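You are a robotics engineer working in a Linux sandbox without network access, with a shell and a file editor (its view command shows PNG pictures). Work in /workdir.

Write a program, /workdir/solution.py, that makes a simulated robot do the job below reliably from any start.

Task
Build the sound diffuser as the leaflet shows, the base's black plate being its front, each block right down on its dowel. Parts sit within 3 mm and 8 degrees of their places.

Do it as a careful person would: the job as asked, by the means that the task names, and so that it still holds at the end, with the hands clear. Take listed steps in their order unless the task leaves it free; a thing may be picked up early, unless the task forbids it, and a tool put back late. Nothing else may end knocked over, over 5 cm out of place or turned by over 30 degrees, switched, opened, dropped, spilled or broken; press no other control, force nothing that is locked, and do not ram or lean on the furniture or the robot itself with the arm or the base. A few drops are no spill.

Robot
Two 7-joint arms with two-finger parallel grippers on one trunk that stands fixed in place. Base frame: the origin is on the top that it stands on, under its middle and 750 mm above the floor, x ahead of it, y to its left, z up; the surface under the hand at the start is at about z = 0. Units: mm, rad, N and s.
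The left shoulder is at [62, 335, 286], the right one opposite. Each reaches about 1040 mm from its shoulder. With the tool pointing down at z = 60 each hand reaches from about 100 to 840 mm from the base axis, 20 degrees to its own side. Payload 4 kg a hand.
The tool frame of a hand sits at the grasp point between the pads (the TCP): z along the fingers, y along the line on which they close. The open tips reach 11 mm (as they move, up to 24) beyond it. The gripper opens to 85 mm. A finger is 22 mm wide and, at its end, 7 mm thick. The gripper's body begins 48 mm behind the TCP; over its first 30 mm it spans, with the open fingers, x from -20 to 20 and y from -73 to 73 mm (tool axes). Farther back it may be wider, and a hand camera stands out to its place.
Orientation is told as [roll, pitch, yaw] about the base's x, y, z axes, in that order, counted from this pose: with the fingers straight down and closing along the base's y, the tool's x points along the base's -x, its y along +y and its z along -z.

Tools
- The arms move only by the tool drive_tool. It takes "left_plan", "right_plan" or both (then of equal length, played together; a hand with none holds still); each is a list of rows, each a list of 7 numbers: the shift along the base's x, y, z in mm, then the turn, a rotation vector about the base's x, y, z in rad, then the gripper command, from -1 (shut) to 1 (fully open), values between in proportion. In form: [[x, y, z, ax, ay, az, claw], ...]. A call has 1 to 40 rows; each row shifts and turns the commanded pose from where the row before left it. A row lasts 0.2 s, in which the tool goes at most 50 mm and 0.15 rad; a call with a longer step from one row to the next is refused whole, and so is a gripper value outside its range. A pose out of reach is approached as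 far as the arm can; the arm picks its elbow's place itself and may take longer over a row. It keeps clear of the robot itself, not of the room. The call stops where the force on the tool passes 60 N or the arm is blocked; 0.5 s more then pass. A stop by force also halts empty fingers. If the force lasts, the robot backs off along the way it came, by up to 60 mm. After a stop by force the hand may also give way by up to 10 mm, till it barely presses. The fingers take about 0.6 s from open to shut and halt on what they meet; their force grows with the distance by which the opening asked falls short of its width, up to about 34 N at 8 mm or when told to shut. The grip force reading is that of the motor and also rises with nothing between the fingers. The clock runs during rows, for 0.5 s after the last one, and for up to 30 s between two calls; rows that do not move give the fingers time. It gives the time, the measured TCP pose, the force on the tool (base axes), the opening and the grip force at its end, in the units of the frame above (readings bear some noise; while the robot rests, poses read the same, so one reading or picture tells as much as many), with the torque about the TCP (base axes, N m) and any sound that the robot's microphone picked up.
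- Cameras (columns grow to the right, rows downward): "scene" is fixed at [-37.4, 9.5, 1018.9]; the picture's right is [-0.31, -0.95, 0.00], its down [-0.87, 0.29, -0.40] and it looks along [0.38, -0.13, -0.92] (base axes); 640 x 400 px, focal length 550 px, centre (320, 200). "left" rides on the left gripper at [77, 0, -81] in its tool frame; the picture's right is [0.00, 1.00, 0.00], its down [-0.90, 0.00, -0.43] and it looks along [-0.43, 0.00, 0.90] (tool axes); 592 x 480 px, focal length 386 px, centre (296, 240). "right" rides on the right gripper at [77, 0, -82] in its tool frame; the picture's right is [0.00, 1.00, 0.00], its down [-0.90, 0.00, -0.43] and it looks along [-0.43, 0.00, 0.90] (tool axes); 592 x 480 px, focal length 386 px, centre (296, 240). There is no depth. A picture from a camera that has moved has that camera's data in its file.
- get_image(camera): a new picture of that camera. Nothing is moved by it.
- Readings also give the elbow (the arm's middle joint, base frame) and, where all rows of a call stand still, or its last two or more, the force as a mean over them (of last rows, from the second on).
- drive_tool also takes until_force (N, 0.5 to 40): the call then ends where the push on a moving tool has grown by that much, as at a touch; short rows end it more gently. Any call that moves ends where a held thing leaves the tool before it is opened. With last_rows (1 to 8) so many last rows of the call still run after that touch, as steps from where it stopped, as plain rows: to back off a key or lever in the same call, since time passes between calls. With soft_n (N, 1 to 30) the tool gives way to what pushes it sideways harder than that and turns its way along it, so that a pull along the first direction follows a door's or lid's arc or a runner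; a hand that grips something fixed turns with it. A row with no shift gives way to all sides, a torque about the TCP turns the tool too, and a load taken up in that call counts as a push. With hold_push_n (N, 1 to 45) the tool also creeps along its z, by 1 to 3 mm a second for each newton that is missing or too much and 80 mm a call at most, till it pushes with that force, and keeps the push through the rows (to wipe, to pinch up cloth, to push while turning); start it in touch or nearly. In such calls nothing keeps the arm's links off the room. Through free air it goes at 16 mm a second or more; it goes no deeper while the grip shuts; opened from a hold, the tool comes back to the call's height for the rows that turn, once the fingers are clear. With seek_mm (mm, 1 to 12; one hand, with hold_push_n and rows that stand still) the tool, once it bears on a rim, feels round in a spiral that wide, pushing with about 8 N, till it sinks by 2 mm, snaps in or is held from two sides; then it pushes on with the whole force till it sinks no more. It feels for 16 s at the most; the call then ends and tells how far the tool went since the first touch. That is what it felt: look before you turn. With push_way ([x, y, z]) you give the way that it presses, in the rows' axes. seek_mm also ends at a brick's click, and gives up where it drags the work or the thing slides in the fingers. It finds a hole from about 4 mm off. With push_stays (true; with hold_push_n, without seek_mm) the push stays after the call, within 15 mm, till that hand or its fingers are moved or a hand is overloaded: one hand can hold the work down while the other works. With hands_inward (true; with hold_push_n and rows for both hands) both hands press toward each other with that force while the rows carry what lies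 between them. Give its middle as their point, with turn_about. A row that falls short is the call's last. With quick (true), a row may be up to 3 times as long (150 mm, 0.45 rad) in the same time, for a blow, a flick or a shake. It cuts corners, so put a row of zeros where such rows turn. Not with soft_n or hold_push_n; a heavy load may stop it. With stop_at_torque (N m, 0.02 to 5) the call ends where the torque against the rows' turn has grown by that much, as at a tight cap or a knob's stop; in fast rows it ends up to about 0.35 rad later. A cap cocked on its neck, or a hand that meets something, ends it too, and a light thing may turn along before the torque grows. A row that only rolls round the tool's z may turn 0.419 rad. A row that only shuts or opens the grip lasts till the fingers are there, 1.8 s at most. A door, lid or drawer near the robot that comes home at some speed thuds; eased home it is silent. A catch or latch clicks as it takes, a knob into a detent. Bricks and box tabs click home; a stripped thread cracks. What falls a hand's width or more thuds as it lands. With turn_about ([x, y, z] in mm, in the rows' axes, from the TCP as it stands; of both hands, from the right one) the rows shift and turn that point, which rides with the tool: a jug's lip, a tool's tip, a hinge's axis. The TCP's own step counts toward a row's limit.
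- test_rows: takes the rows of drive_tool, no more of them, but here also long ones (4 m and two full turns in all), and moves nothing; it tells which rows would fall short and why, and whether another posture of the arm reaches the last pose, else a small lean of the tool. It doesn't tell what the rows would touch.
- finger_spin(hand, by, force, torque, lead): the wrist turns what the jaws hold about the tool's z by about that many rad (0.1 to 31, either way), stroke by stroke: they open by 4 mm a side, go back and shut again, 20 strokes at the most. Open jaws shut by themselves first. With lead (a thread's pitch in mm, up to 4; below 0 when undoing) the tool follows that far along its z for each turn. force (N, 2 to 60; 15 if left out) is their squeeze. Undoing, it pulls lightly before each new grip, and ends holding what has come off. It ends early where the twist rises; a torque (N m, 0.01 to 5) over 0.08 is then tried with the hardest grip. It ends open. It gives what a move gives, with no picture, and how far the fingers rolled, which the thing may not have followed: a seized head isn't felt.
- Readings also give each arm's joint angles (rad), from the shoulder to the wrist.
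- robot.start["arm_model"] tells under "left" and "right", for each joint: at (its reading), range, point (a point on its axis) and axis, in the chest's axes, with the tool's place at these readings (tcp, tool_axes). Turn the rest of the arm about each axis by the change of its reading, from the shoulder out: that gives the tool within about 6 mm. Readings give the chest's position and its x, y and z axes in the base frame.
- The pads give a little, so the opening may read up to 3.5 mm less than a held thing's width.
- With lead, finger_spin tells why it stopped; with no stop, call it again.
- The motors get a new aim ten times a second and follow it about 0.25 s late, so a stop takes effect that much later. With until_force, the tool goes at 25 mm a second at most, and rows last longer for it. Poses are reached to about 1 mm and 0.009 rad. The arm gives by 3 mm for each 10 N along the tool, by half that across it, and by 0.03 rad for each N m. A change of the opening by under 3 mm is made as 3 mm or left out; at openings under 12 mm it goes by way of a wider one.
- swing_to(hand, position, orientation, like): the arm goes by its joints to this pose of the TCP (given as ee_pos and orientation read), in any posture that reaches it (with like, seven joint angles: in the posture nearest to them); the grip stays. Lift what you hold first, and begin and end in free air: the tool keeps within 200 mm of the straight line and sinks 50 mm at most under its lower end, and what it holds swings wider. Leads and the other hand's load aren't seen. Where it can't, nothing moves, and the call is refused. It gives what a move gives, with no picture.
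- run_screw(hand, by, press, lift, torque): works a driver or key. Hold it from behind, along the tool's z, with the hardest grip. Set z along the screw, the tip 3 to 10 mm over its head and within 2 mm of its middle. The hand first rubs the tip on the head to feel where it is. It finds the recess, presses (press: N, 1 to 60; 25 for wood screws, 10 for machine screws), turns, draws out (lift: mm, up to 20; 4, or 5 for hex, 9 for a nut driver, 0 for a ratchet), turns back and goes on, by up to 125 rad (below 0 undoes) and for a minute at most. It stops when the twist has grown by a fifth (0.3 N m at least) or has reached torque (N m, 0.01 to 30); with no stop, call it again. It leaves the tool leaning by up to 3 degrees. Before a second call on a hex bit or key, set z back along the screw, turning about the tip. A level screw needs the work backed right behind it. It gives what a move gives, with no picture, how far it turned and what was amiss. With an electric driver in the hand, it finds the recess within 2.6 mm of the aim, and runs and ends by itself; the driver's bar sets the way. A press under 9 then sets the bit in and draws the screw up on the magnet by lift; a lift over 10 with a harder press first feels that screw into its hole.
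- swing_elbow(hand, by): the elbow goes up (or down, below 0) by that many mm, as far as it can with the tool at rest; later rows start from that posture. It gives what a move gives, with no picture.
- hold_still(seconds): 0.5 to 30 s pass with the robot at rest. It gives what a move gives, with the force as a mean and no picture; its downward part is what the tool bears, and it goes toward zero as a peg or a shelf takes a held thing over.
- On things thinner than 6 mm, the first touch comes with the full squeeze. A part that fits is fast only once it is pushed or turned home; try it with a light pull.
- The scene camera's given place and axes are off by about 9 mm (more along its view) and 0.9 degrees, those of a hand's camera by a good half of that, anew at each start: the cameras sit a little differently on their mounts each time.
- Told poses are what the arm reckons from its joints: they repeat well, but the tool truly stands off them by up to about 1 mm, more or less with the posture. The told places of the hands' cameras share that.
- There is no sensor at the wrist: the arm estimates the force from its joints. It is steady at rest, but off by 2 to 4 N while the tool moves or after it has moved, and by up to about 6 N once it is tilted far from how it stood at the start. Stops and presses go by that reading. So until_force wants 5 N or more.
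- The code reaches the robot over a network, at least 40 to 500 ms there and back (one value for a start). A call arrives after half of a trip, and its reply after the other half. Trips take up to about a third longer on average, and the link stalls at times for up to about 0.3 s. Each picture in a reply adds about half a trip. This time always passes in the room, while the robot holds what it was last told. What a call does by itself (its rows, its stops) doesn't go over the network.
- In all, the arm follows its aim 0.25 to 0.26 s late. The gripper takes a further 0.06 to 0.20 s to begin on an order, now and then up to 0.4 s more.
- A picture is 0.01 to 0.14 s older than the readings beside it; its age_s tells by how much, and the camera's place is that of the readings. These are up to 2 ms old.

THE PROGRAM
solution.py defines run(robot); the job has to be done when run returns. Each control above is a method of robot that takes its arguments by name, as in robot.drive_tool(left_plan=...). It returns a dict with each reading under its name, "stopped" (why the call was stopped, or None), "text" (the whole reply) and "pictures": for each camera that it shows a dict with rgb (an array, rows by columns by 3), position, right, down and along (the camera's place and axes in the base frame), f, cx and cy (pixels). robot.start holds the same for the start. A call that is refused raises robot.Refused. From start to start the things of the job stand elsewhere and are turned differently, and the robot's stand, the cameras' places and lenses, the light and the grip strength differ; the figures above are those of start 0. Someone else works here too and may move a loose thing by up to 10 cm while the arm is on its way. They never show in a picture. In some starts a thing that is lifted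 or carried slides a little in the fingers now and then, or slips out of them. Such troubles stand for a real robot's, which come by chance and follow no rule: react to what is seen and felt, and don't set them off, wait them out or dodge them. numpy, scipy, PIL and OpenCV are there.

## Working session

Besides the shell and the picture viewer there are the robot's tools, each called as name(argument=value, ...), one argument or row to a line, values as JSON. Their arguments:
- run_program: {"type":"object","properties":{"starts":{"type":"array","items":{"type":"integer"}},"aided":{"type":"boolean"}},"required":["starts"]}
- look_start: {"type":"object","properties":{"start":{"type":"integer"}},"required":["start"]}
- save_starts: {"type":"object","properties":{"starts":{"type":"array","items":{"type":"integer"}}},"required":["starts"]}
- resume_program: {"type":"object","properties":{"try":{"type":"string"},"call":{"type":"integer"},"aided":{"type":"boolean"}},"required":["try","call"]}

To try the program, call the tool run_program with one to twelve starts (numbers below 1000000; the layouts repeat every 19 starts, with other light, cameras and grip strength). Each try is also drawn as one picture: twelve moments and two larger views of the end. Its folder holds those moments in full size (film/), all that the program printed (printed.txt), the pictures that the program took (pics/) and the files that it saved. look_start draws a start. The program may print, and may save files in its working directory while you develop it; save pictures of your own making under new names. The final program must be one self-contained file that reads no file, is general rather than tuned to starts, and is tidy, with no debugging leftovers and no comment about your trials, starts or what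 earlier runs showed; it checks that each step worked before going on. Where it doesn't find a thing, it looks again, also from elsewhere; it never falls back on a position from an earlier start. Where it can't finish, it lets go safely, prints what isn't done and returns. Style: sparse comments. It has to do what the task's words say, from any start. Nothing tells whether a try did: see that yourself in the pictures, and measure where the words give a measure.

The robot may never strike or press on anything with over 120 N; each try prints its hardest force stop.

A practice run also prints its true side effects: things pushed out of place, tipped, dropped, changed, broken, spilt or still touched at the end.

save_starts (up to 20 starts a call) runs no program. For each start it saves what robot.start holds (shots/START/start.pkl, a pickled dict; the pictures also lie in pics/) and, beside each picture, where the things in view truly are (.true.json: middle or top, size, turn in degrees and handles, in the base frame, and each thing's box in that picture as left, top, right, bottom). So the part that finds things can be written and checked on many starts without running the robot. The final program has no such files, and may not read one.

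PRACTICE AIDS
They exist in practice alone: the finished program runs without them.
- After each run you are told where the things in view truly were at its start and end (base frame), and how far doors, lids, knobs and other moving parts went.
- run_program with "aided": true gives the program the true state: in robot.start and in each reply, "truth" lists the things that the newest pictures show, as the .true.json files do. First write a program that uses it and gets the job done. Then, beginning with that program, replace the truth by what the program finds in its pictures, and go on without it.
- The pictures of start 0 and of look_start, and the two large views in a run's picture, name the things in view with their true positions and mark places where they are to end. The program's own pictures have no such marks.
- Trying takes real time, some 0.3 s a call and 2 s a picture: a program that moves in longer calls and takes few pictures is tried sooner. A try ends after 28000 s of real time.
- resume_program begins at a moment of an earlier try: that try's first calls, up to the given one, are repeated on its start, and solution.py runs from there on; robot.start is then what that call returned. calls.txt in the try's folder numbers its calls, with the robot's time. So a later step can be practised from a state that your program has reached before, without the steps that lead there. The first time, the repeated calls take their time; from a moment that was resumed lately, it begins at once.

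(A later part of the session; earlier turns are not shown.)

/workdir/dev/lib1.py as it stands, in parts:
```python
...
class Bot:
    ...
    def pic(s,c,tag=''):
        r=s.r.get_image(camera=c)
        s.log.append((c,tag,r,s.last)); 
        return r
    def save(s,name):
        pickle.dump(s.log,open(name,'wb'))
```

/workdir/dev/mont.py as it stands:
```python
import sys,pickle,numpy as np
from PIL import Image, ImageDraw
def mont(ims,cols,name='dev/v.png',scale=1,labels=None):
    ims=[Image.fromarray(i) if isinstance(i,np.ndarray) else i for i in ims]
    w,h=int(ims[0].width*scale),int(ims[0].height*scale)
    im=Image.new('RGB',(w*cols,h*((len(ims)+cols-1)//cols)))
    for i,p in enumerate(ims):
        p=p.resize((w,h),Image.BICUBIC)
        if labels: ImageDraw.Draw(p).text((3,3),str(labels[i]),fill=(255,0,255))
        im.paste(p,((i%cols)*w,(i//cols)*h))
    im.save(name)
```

View /workdir/dev/v.png

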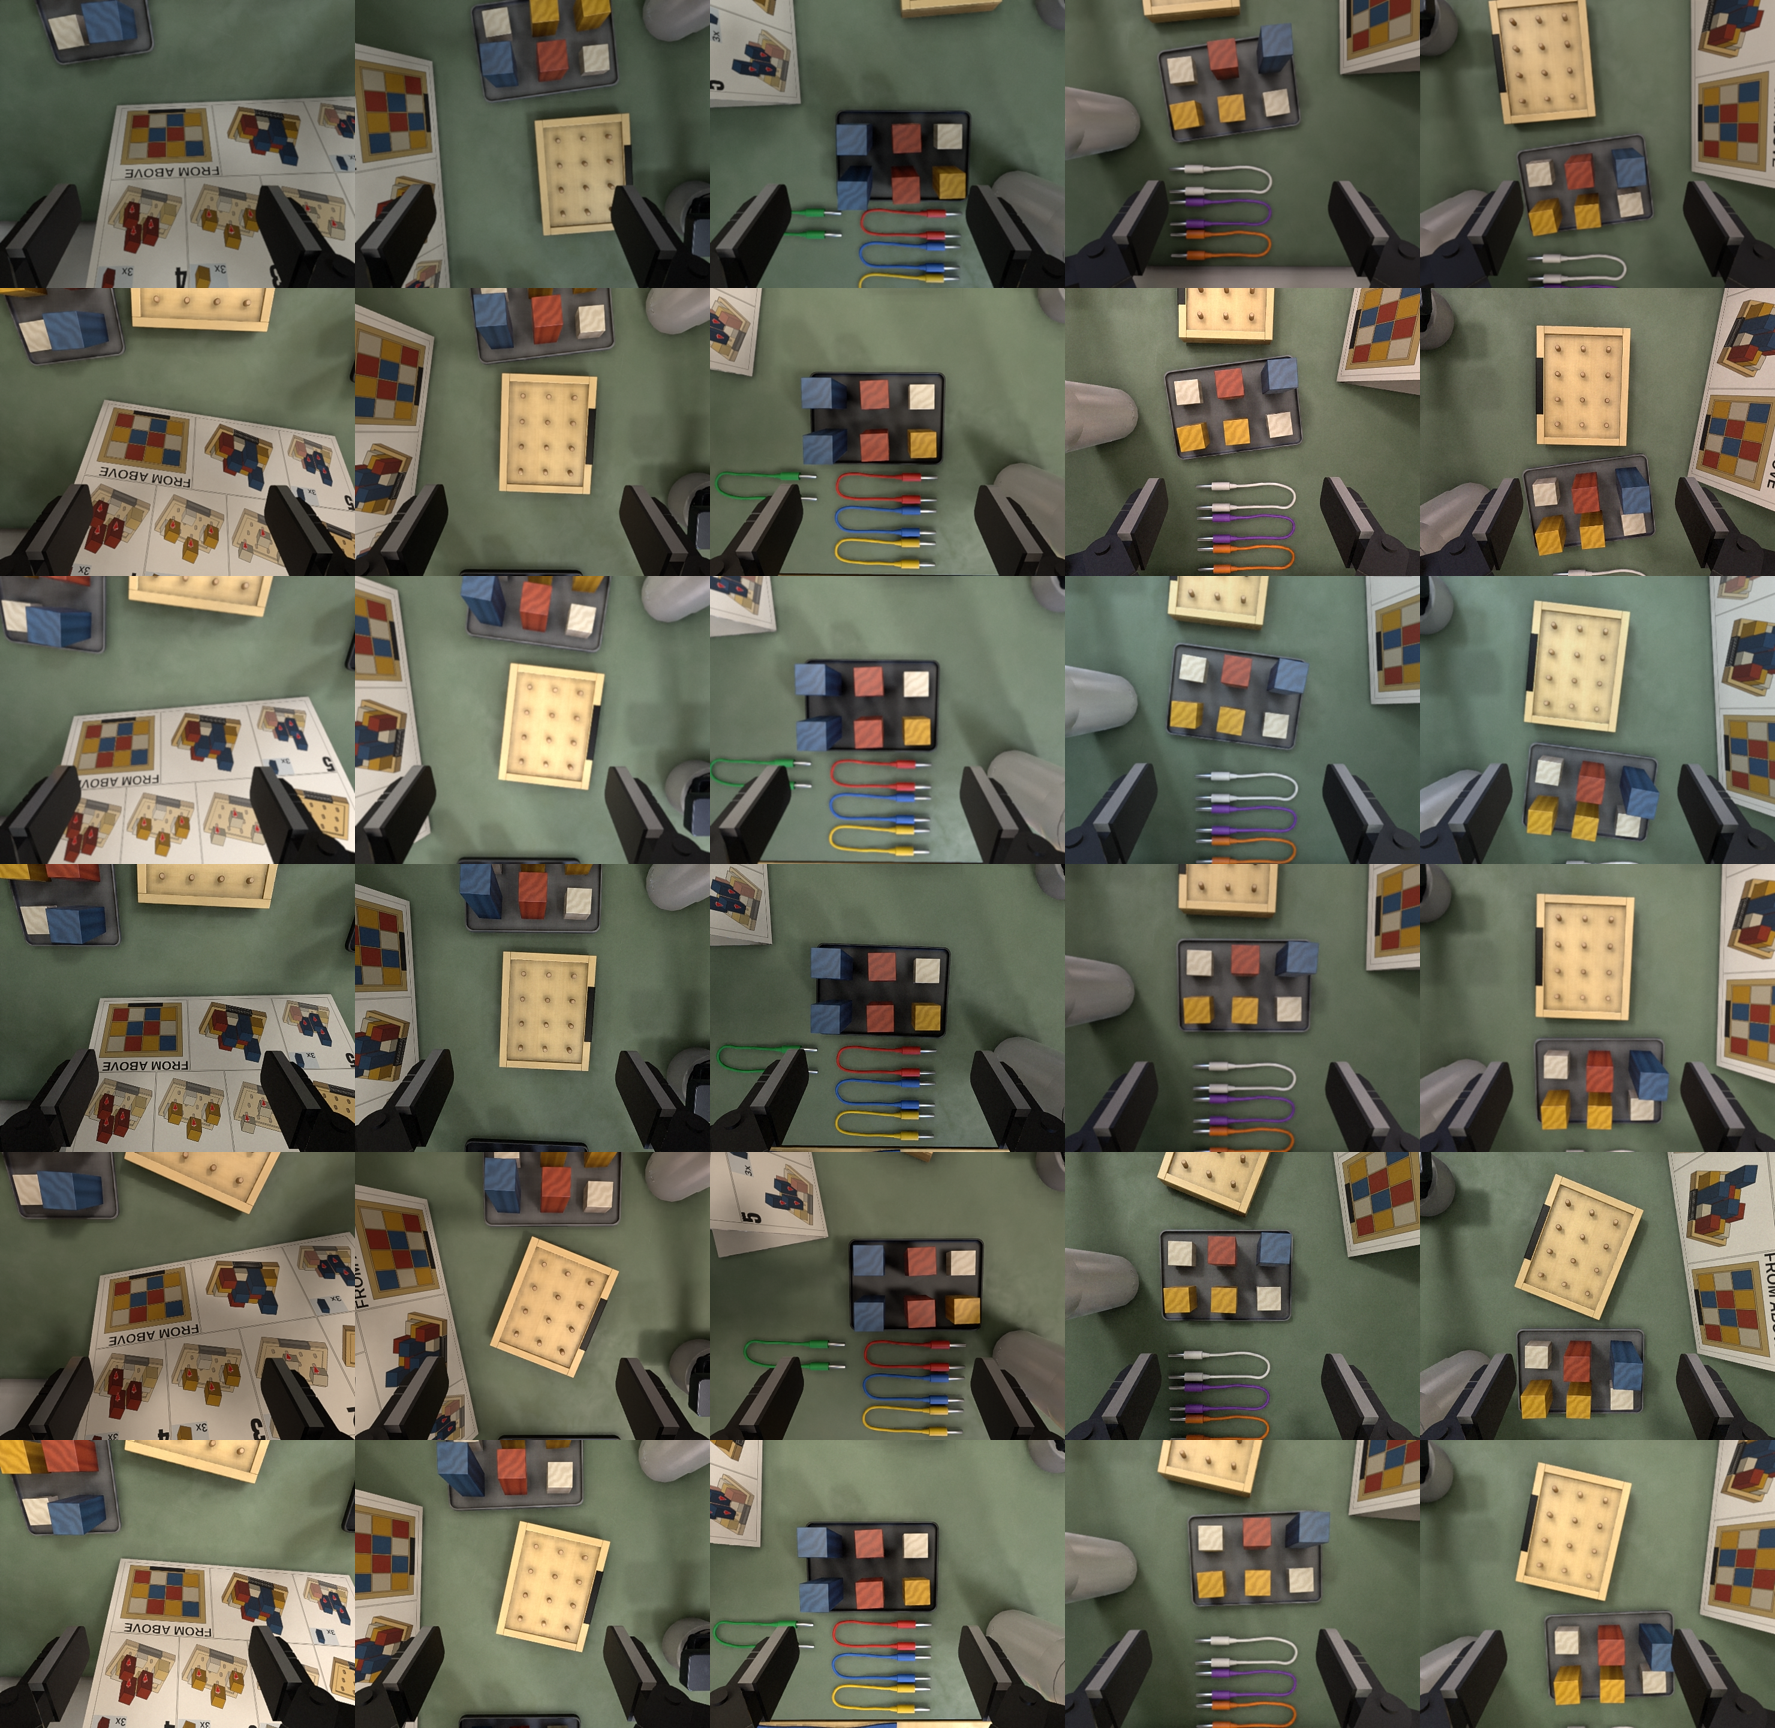

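```bash
cd /workdir; cat > dev/vis0.py <<'EOF'
import itertools
import cv2
import numpy as np
from scipy.spatial.transform import Rotation

DEG = np.pi / 180
UP = np.array([0.0, 0.0, 1.0])
TOOL_DOWN = np.diag([-1.0, 1.0, -1.0])

def turn(vector): return Rotation.from_rotvec(vector).as_matrix()
def turn_of(matrix): return Rotation.from_matrix(matrix).as_rotvec()
def about_z(a): return turn([0, 0, a])
def unit(v): return v / np.maximum(np.linalg.norm(v, axis=-1, keepdims=True), 1e-9)

class Box:
    def __init__(self, p, R, half):
        self.p, self.R, self.half = np.array(p, float), np.array(R, float), np.array(half, float)
    def hits(self, origin, points, grow=0.0):
        o = (origin - self.p) @ self.R
        d = (points - origin) @ self.R
        d = np.where(np.abs(d) < 1e-9, 1e-9, d)
        a, b = (-self.half - grow - o) / d, (self.half + grow - o) / d
        enter, leave = np.minimum(a, b).max(-1), np.maximum(a, b).min(-1)
        return (enter < leave) & (enter < 1) & (leave > 0)

def tips(width): return 11 + 13 * (1 - (max(width - 6, 0) / 79) ** 2.2)

def finger_boxes(p, R, width):
    tip, w = tips(width), width / 2
    out = []
    for s in (-1, 1):
        for lo, hi in (((-11, w, tip - 38), (11, w + 8, tip)), ((-14, w + 6, tip - 45), (14, w + 16, tip - 18)), ((-20, 0, -100), (20, 73, tip - 44))):
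            lo, hi = np.array(lo), np.array(hi)
            out.append(Box(p + R @ ((lo + hi) / 2 * [1, s, 1]), R, (hi - lo) / 2))
    return out

class View:
    def __init__(self, pic, mount, tool=None, width=85):
        self.rgb = pic['rgb'].astype(np.float32)
        self.smooth = cv2.GaussianBlur(self.rgb, (0, 0), 0.7)
        self.told_p = np.array(pic['position'], float)
        self.told_R = Rotation.from_matrix(np.array([pic['right'], pic['down'], pic['along']]).T).as_matrix()
        self.f, self.centre = pic['f'], np.array([pic['cx'], pic['cy']]) - 0.5
        self.mount, self.tool = mount, tool
        self.fingers = finger_boxes(*tool, width) if tool else []
    @property
    def p(self): return self.told_p + self.told_R @ self.mount[:3]
    @property
    def R(self): return self.told_R @ turn(self.mount[3:])
    def project(self, P):
        q = (P - self.p) @ self.R
        return self.centre + self.f * q[..., :2] / np.maximum(q[..., 2:], 1.0)
    def sees(self, P, boxes=(), margin=3):
        uv = self.project(P); h, w = self.rgb.shape[:2]
        ok = (uv > margin).all(-1) & (uv < [w - 1 - margin, h - 1 - margin]).all(-1)
        for b in self.fingers: ok &= ~b.hits(self.p, P, 1.5)
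        for b in boxes: ok &= ~b.hits(self.p, P, 1.0)
        return ok
    def sample(self, img, uv):
        uv = uv.astype(np.float32)
        flat = uv.reshape(uv.shape[0], -1, 2)
        return cv2.remap(img, flat, None, cv2.INTER_LINEAR, borderMode=cv2.BORDER_REPLICATE).reshape(uv.shape[:-1] + img.shape[2:])

def tool_of(reply, hand):
    return np.array(reply[hand + '_ee_pos']), Rotation.from_euler('xyz', reply[hand + '_orientation']).as_matrix() @ TOOL_DOWN
EOF
cat > dev/geo.py <<'EOF'
import sys,pickle; sys.path.insert(0,'dev')
from vis0 import *
from scipy.optimize import least_squares
from mont import mont
names='hx hy ix iy zr plx ply pix zp zb'.split()
G0=np.array([74,94,62,82,36,76,45,63.7,36.5,0.])
def segs(G):
    hx,hy,ix,iy,zr,plx,ply,pix,zp,zb=G
    S=[((hx,-hy,zr),(hx,hy,zr)),((-hx,hy,zr),(hx,hy,zr)),((-hx,-hy,zr),(hx,-hy,zr)),((-hx,-hy,zr),(-hx,-ply-1,zr)),((-hx,hy,zr),(-hx,ply+1,zr)),
       ((ix,-iy,zr),(ix,iy,zr)),((-ix,iy,zr),(ix,iy,zr)),((-ix,-iy,zr),(ix,-iy,zr)),
       ((-plx,-ply,zp),(-plx,ply,zp)),((-pix,-ply,zp),(-pix,ply,zp)),((-plx,ply,zp),(-pix,ply,zp)),((-plx,-ply,zp),(-pix,-ply,zp))]
    return np.array(S)
def pts(G):
    S=segs(G); N=[20,16,16,5,5,18,14,14,10,10,1,1]
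    P=[];T=[];I=[]
    for i,((a,b),n) in enumerate(zip(S,N)):
        t=(np.arange(n)+1)/(n+1); P.append(a+t[:,None]*(b-a)); T+= [unit(b-a)]*n; I+=[i]*n
    return np.vstack(P),np.array(T),np.array(I)
def match(v,P,T,reach):
    uv=v.project(P); t=unit(v.project(P+T)-uv); n=t[:,::-1]*[1,-1]
    k=np.arange(-reach-1,reach+1.01,.5)
    g=uv[:,None,None]+k[None,:,None,None]*n[:,None,None]+np.arange(-3,4,1.5)[None,None,:,None]*t[:,None,None]
    I=v.sample(v.smooth,g).mean(2); d=np.linalg.norm(I[:,2:]-I[:,:-2],axis=-1); k=k[1:-1]
    j=np.clip(np.argmax(d*np.exp(-.5*(k/reach)**2),1),1,len(k)-2); r=np.arange(len(P))
    for _ in range(2): j=np.clip(j+(d[r,j+1]>d[r,j])-(d[r,j-1]>d[r,j]).astype(int),1,len(k)-2)
    a,b,c=d[r,j-1],d[r,j],d[r,j+1]
    off=k[j]+.5*np.clip(.5*(a-c)/np.minimum(a-2*b+c,-1e-6),-1,1)
    return uv+off[:,None]*n,n,b
out=[]
for s in range(12):
  L=pickle.load(open(f'runs/006_start{s}/log.pkl','rb'))
  T0=[t for l in L for t in l[2]['truth'] if t['name']=='diffuser base'][0]
  hand='left'
  m=np.zeros(6)
  V=[View(l[2]['pictures'][hand],m,tool_of(l[3],hand)) for l in L if l[0]==hand and (l[1]=='base' or l is L[1])]
  x=np.r_[T0['centre'][:2],(T0['yaw']+90)*DEG,m,G0]
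  for reach in (16,12,8,5,3,2,2):
    def world(x):
        P,T,I=pts(x[9:]); R=about_z(x[2]); return P@R.T+[x[0],x[1],0],T@R.T,I
    P,T,I=world(x); M=[]
    for v in V:
        ok=v.sees(P)
        if reach>4: ok&=I<5
        M.append((v,ok,*match(v,P[ok],T[ok],reach)))
    def res(x):
        m[:]=x[3:9]; P,_,_=world(x)
        return np.concatenate([((v.project(P[ok])-uv)*n).sum(1)*(g>4) for v,ok,uv,n,g in M]+[x[3:6]/4*.5,x[6:9]/.007*.5,(x[9:]-G0)*(np.array([.1,100,.1,.1,100,.1,.1,.1,.1,100]) if reach<4 else 100)])
    r=least_squares(res,x,loss='cauchy',f_scale=reach/4); x=r.x; res(x)
  out.append(x[9:])
  print(s,np.round(x[:2]-T0['centre'][:2],1),np.round(x[2]/DEG-90-T0['yaw'],1),np.round(x[3:6],1),np.round(x[6:9]/DEG,2),np.round(x[9:],2),'res',np.round(np.median(np.abs(r.fun)),2))
print(dict(zip(names,np.round(np.median(out,0),2))))
EOF
python3 dev/geo.py
```

```text
0 [0.7 1.1] -0.1 [-0.4  3.8 -1.9] [ 0.44 -0.15 -0.51] [73.93 94.   62.23 82.2  36.   75.41 44.73 63.23 37.31  0.  ] res 0.11
1 [ 0.4 -1.3] -0.1 [ 5.2 -0.6 -3.4] [ 0.02 -0.35 -0.11] [73.97 94.   62.33 82.34 36.   75.63 44.98 63.11 37.13  0.  ] res 0.13
2 [1.4 0.2] 0.2 [-3.5  1.1  0.7] [ 0.24 -0.34  0.1 ] [73.91 94.   62.33 82.34 36.   75.71 44.98 63.09 37.09  0.  ] res 0.14
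3 [ 1.7 -0.3] -0.1 [4.4 3.3 5. ] [-0.22  0.05 -0.39] [74.02 94.   62.26 82.16 36.   75.62 44.7  63.46 36.83  0.  ] res 0.14
4 [-0.   0.9] 0.0 [ 0.2 -1.6  2.5] [ 0.18 -0.23 -0.3 ] [73.97 94.   62.24 82.25 36.   75.45 44.72 63.14 37.52  0.  ] res 0.15
5 [ 0.8 -0.9] -0.4 [ -0.9   1.2 -17.7] [ 0.46 -0.02  0.01] [73.93 94.   62.27 82.27 36.   75.7  44.88 63.27 37.08  0.  ] res 0.1
6 [0.2 0. ] -0.6 [-2.  -1.4 -3.4] [-0.02  0.5   0.07] [73.94 94.   62.36 82.32 36.   75.65 44.99 63.11 36.96  0.  ] res 0.12
7 [1.2 0.6] 0.6 [6.4 1.1 0.5] [ 0.3  -0.15 -0.38] [74.05 94.   62.27 82.12 36.   75.45 44.67 63.45 36.82  0.  ] res 0.11
8 [ 1.7 -1.4] 0.3 [ -4.    5.9 -12.8] [ 0.68 -0.1  -0.47] [73.99 94.   62.35 82.28 36.   75.6  44.86 63.21 37.02  0.  ] res 0.11
9 [ 1.3 -0.3] 0.6 [-0.7  2.6 -4.3] [ 0.19 -0.1  -1.16] [73.94 94.   62.35 82.36 36.   75.66 44.99 63.11 37.    0.  ] res 0.23
10 [0.4 1.2] 0.3 [ 1.1 -4.6 -0.6] [ 0.56 -0.43 -0.27] [73.96 94.   62.14 82.29 36.   75.26 44.77 62.87 37.83  0.  ] res 0.12
11 [ 0.5 -0.4] 0.3 [ 4.6  1.1 -6.1] [-0.27  0.1  -0.13] [74.04 94.   62.32 82.26 36.   75.65 44.89 63.27 36.98  0.  ] res 0.09
{'hx': np.float64(73.96), 'hy': np.float64(94.0), 'ix': np.float64(62.29), 'iy': np.float64(82.28), 'zr': np.float64(36.0), 'plx': np.float64(75.62), 'ply': np.float64(44.87), 'pix': np.float64(63.17), 'zp': np.float64(37.05), 'zb': np.float64(0.0)}
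```

```bash
cd /workdir; python3 - <<'EOF'
s=open('dev/geo.py').read()
s=s.replace("names='hx hy ix iy zr plx ply pix zp zb'.split()","names='hx hy ix iy zr plx ply pix zp zb pitchx pitchy zt rt zf'.split()")
s=s.replace("G0=np.array([74,94,62,82,36,76,45,63.7,36.5,0.])","G0=np.array([74,94,62.3,82.3,36,75.6,45,63.2,37,0.,40.2,40.2,42,2.5,29])")
s=s.replace("pix,zp,zb=G","pix,zp,zb=G[:10]")
s=s.replace("    return np.vstack(P),np.array(T),np.array(I)","""    px,py,zt,rt,zf=G[10:]
    for i in (-1,0,1):
        for j in (-1.5,-.5,.5,1.5):
            for a in np.arange(8)*np.pi/4:
                P.append([[i*px+rt*np.cos(a),j*py+rt*np.sin(a),zt]]);T.append([-np.sin(a)*1e-3,np.cos(a)*1e-3,0]);I.append(20)
    return np.vstack(P),np.array(T),np.array(I)""")
s=s.replace("np.arange(-3,4,1.5)","np.arange(-1,1.1,1)")
s=s.replace("if reach>4: ok&=I<5","if reach>4: ok&=I<5\n        if reach>2: ok&=I<20")
s=s.replace("(16,12,8,5,3,2,2)","(16,12,8,5,3,2,1.5,1.5)").replace(".1,.1,.1,.1,100])",".1,.1,.1,.1,100,.1,.1,.1,.1,100])")
s=s.replace("np.round(x[:2]-T0['centre'][:2],1),np.round(x[2]/DEG-90-T0['yaw'],1),np.round(x[3:6],1),np.round(x[6:9]/DEG,2),np.round(x[9:],2)","np.round(x[19:],2)")
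open('dev/geo2.py','w').write(s)
EOF
python3 dev/geo2.py
```

```text
0 [39.94 39.97 44.27  2.34 29.  ] res 0.15
1 [39.99 40.04 44.33  2.39 29.  ] res 0.16
2 [39.97 39.99 44.6   2.4  29.  ] res 0.18
3 [40.02 39.97 44.    2.34 29.  ] res 0.21
4 [39.93 39.99 44.38  2.37 29.  ] res 0.19
5 [40.03 40.05 44.06  2.36 29.  ] res 0.14
6 [39.98 40.01 44.44  2.38 29.  ] res 0.16
7 [40.05 40.03 43.64  2.28 29.  ] res 0.17
8 [40.02 40.01 44.27  2.37 29.  ] res 0.14
9 [39.98 39.99 44.56  2.37 29.  ] res 0.23
10 [39.9  39.94 45.06  2.43 29.  ] res 0.17
11 [40.02 39.99 44.43  2.39 29.  ] res 0.12
{'hx': np.float64(73.95), 'hy': np.float64(94.0), 'ix': np.float64(62.29), 'iy': np.float64(82.28), 'zr': np.float64(36.0), 'plx': np.float64(75.63), 'ply': np.float64(44.85), 'pix': np.float64(63.18), 'zp': np.float64(37.06), 'zb': np.float64(-0.0), 'pitchx': np.float64(39.98), 'pitchy': np.float64(39.99), 'zt': np.float64(44.36), 'rt': np.float64(2.37), 'zf': np.float64(29.0)}
```

```bash
cd /workdir; cat > dev/col.py <<'EOF'
import sys,pickle,glob; sys.path.insert(0,'dev')
from vis0 import *
from PIL import Image,ImageDraw
rng=np.random.default_rng(0)
S={}
def add(k,v): S.setdefault(k,[]).append(v)
for s in range(12):
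  L=pickle.load(open(f'runs/006_start{s}/log.pkl','rb'))
  th={}
  for l in L:
    for t in l[2]['truth']:
        if 'size' in t: th[(t['name'],tuple(t['centre']))]=t
  bx=[(t['name'],Box(t['centre'],about_z(t['yaw']*DEG),np.array(t['size'])/2)) for t in th.values() if t['name'].endswith(' block') or 'base' in t['name'] or 'tray' in t['name']]
  for l in L[1:]:
    v=View(l[2]['pictures'][l[0]],np.zeros(6),tool_of(l[3],l[0]))
    im=cv2.GaussianBlur(v.rgb,(0,0),1.2)+4
    lg=np.log(im); r,g,b=lg[...,0],lg[...,1],lg[...,2]
    tab=(g-np.maximum(r,b)>0.02)&(g-(r+b)/2>0.08)&(g-(r+b)/2<.45)&(im[...,1]>40)
    ref=np.median(lg[tab],0)
    add('tableabs',np.array([[ref[0]-ref[1],ref[2]-ref[1],ref[1]]])); 
    F=lg-ref; F=np.dstack([F[...,0]-F[...,1],F[...,2]-F[...,1],F[...,1]])
    add('table',F[tab][::200])
    for n,B in bx:
        for ax in range(3):
            for sg in (-1,1):
                nrm=B.R[:,ax]*sg
                c=B.p+nrm*B.half[ax]
                if unit(v.p-c)@nrm<(.35 if ax<2 else .2): continue
                q=rng.uniform(-1,1,(30,3))*np.maximum(B.half-13,2); q[:,ax]=sg*B.half[ax]
                P=B.p+q@B.R.T
                ok=v.sees(P,[Box(o.p,o.R,o.half+8) for m,o in bx if o is not B and 'tray' not in m and not('tray' in n and False)])
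                if ok.any(): add(n+(' top' if ax==2 else ' side'),v.sample(F.astype(np.float32),v.project(P[ok])[None])[0])
im=Image.new('RGB',(1500,1000),'white');d=ImageDraw.Draw(im)
col={'white':'gray','yellow':'orange','red':'red','blue':'blue','diffuser':'magenta','black':'black','grey':'cyan','table':'green'}
for k,v in sorted(S.items()):
    v=np.vstack(v); print(k,len(v),*[np.round(np.percentile(v[:,i],[2,50,98]),2) for i in range(3)])
    if k=='tableabs' : continue
    for p in v[rng.permutation(len(v))[:1500]]:
        x,y=600+p[0]*550,650-p[1]*420
        c=col[k.split()[0]]
        if 'side' in k: d.line([x-2,y,x+2,y],fill=c)
        else: d.ellipse([x-1,y-1,x+1,y+1],fill=c)
for a in np.arange(-2,2,.25):
    d.text((600+a*550,5),f'|{a}',fill='black'); d.text((5,650-a*420-5),f'-- {a}',fill='black')
im.save('dev/v.png')
EOF
python3 dev/col.py
```

```text
black block tray side 32 [0.01 0.05 0.13] [0.11 0.17 0.23] [-1.27 -1.11 -0.86]
black block tray top 93 [0.07 0.13 0.22] [0.09 0.15 0.29] [-2.1  -1.05 -0.44]
blue block side 675 [-0.45 -0.33  0.11] [0.35 0.52 0.75] [-2.29 -1.2  -0.82]
blue block top 1951 [-0.15 -0.08 -0.  ] [0.31 0.39 0.44] [-0.32 -0.09  0.23]
diffuser base side 60 [-0.02  0.27  0.39] [-0.46 -0.2  -0.02] [-0.75 -0.47 -0.28]
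diffuser base top 2909 [0.16 0.26 0.34] [-0.28 -0.14 -0.06] [-0.2   0.51  0.7 ]
grey block tray side 753 [-0.02  0.09  0.14] [-0.08  0.14  0.24] [-1.07 -0.5  -0.1 ]
grey block tray top 153 [0.11 0.13 0.17] [0.14 0.17 0.2 ] [-0.73 -0.31  0.02]
red block side 1354 [0.95 1.11 1.25] [-0.4  -0.27 -0.05] [-1.88 -1.14 -0.78]
red block top 2130 [0.58 0.71 0.84] [-0.12 -0.01  0.06] [-0.52 -0.29  0.08]
table 85538 [-0.03  0.    0.03] [-0.07 -0.    0.06] [-0.56 -0.    0.21]
tableabs 120 [-0.16 -0.09 -0.04] [-0.28 -0.21 -0.12] [4.46 4.72 4.91]
white block side 1597 [0.17 0.2  0.24] [-0.03  0.1   0.13] [-1.01  0.04  0.29]
white block top 2855 [0.13 0.17 0.19] [0.04 0.07 0.1 ] [0.38 0.59 0.79]
yellow block side 441 [0.39 0.44 0.51] [-1.22 -1.04 -0.69] [-0.66 -0.34 -0.11]
yellow block top 1199 [0.32 0.37 0.41] [-1.04 -0.7  -0.35] [0.07 0.4  0.56]
```

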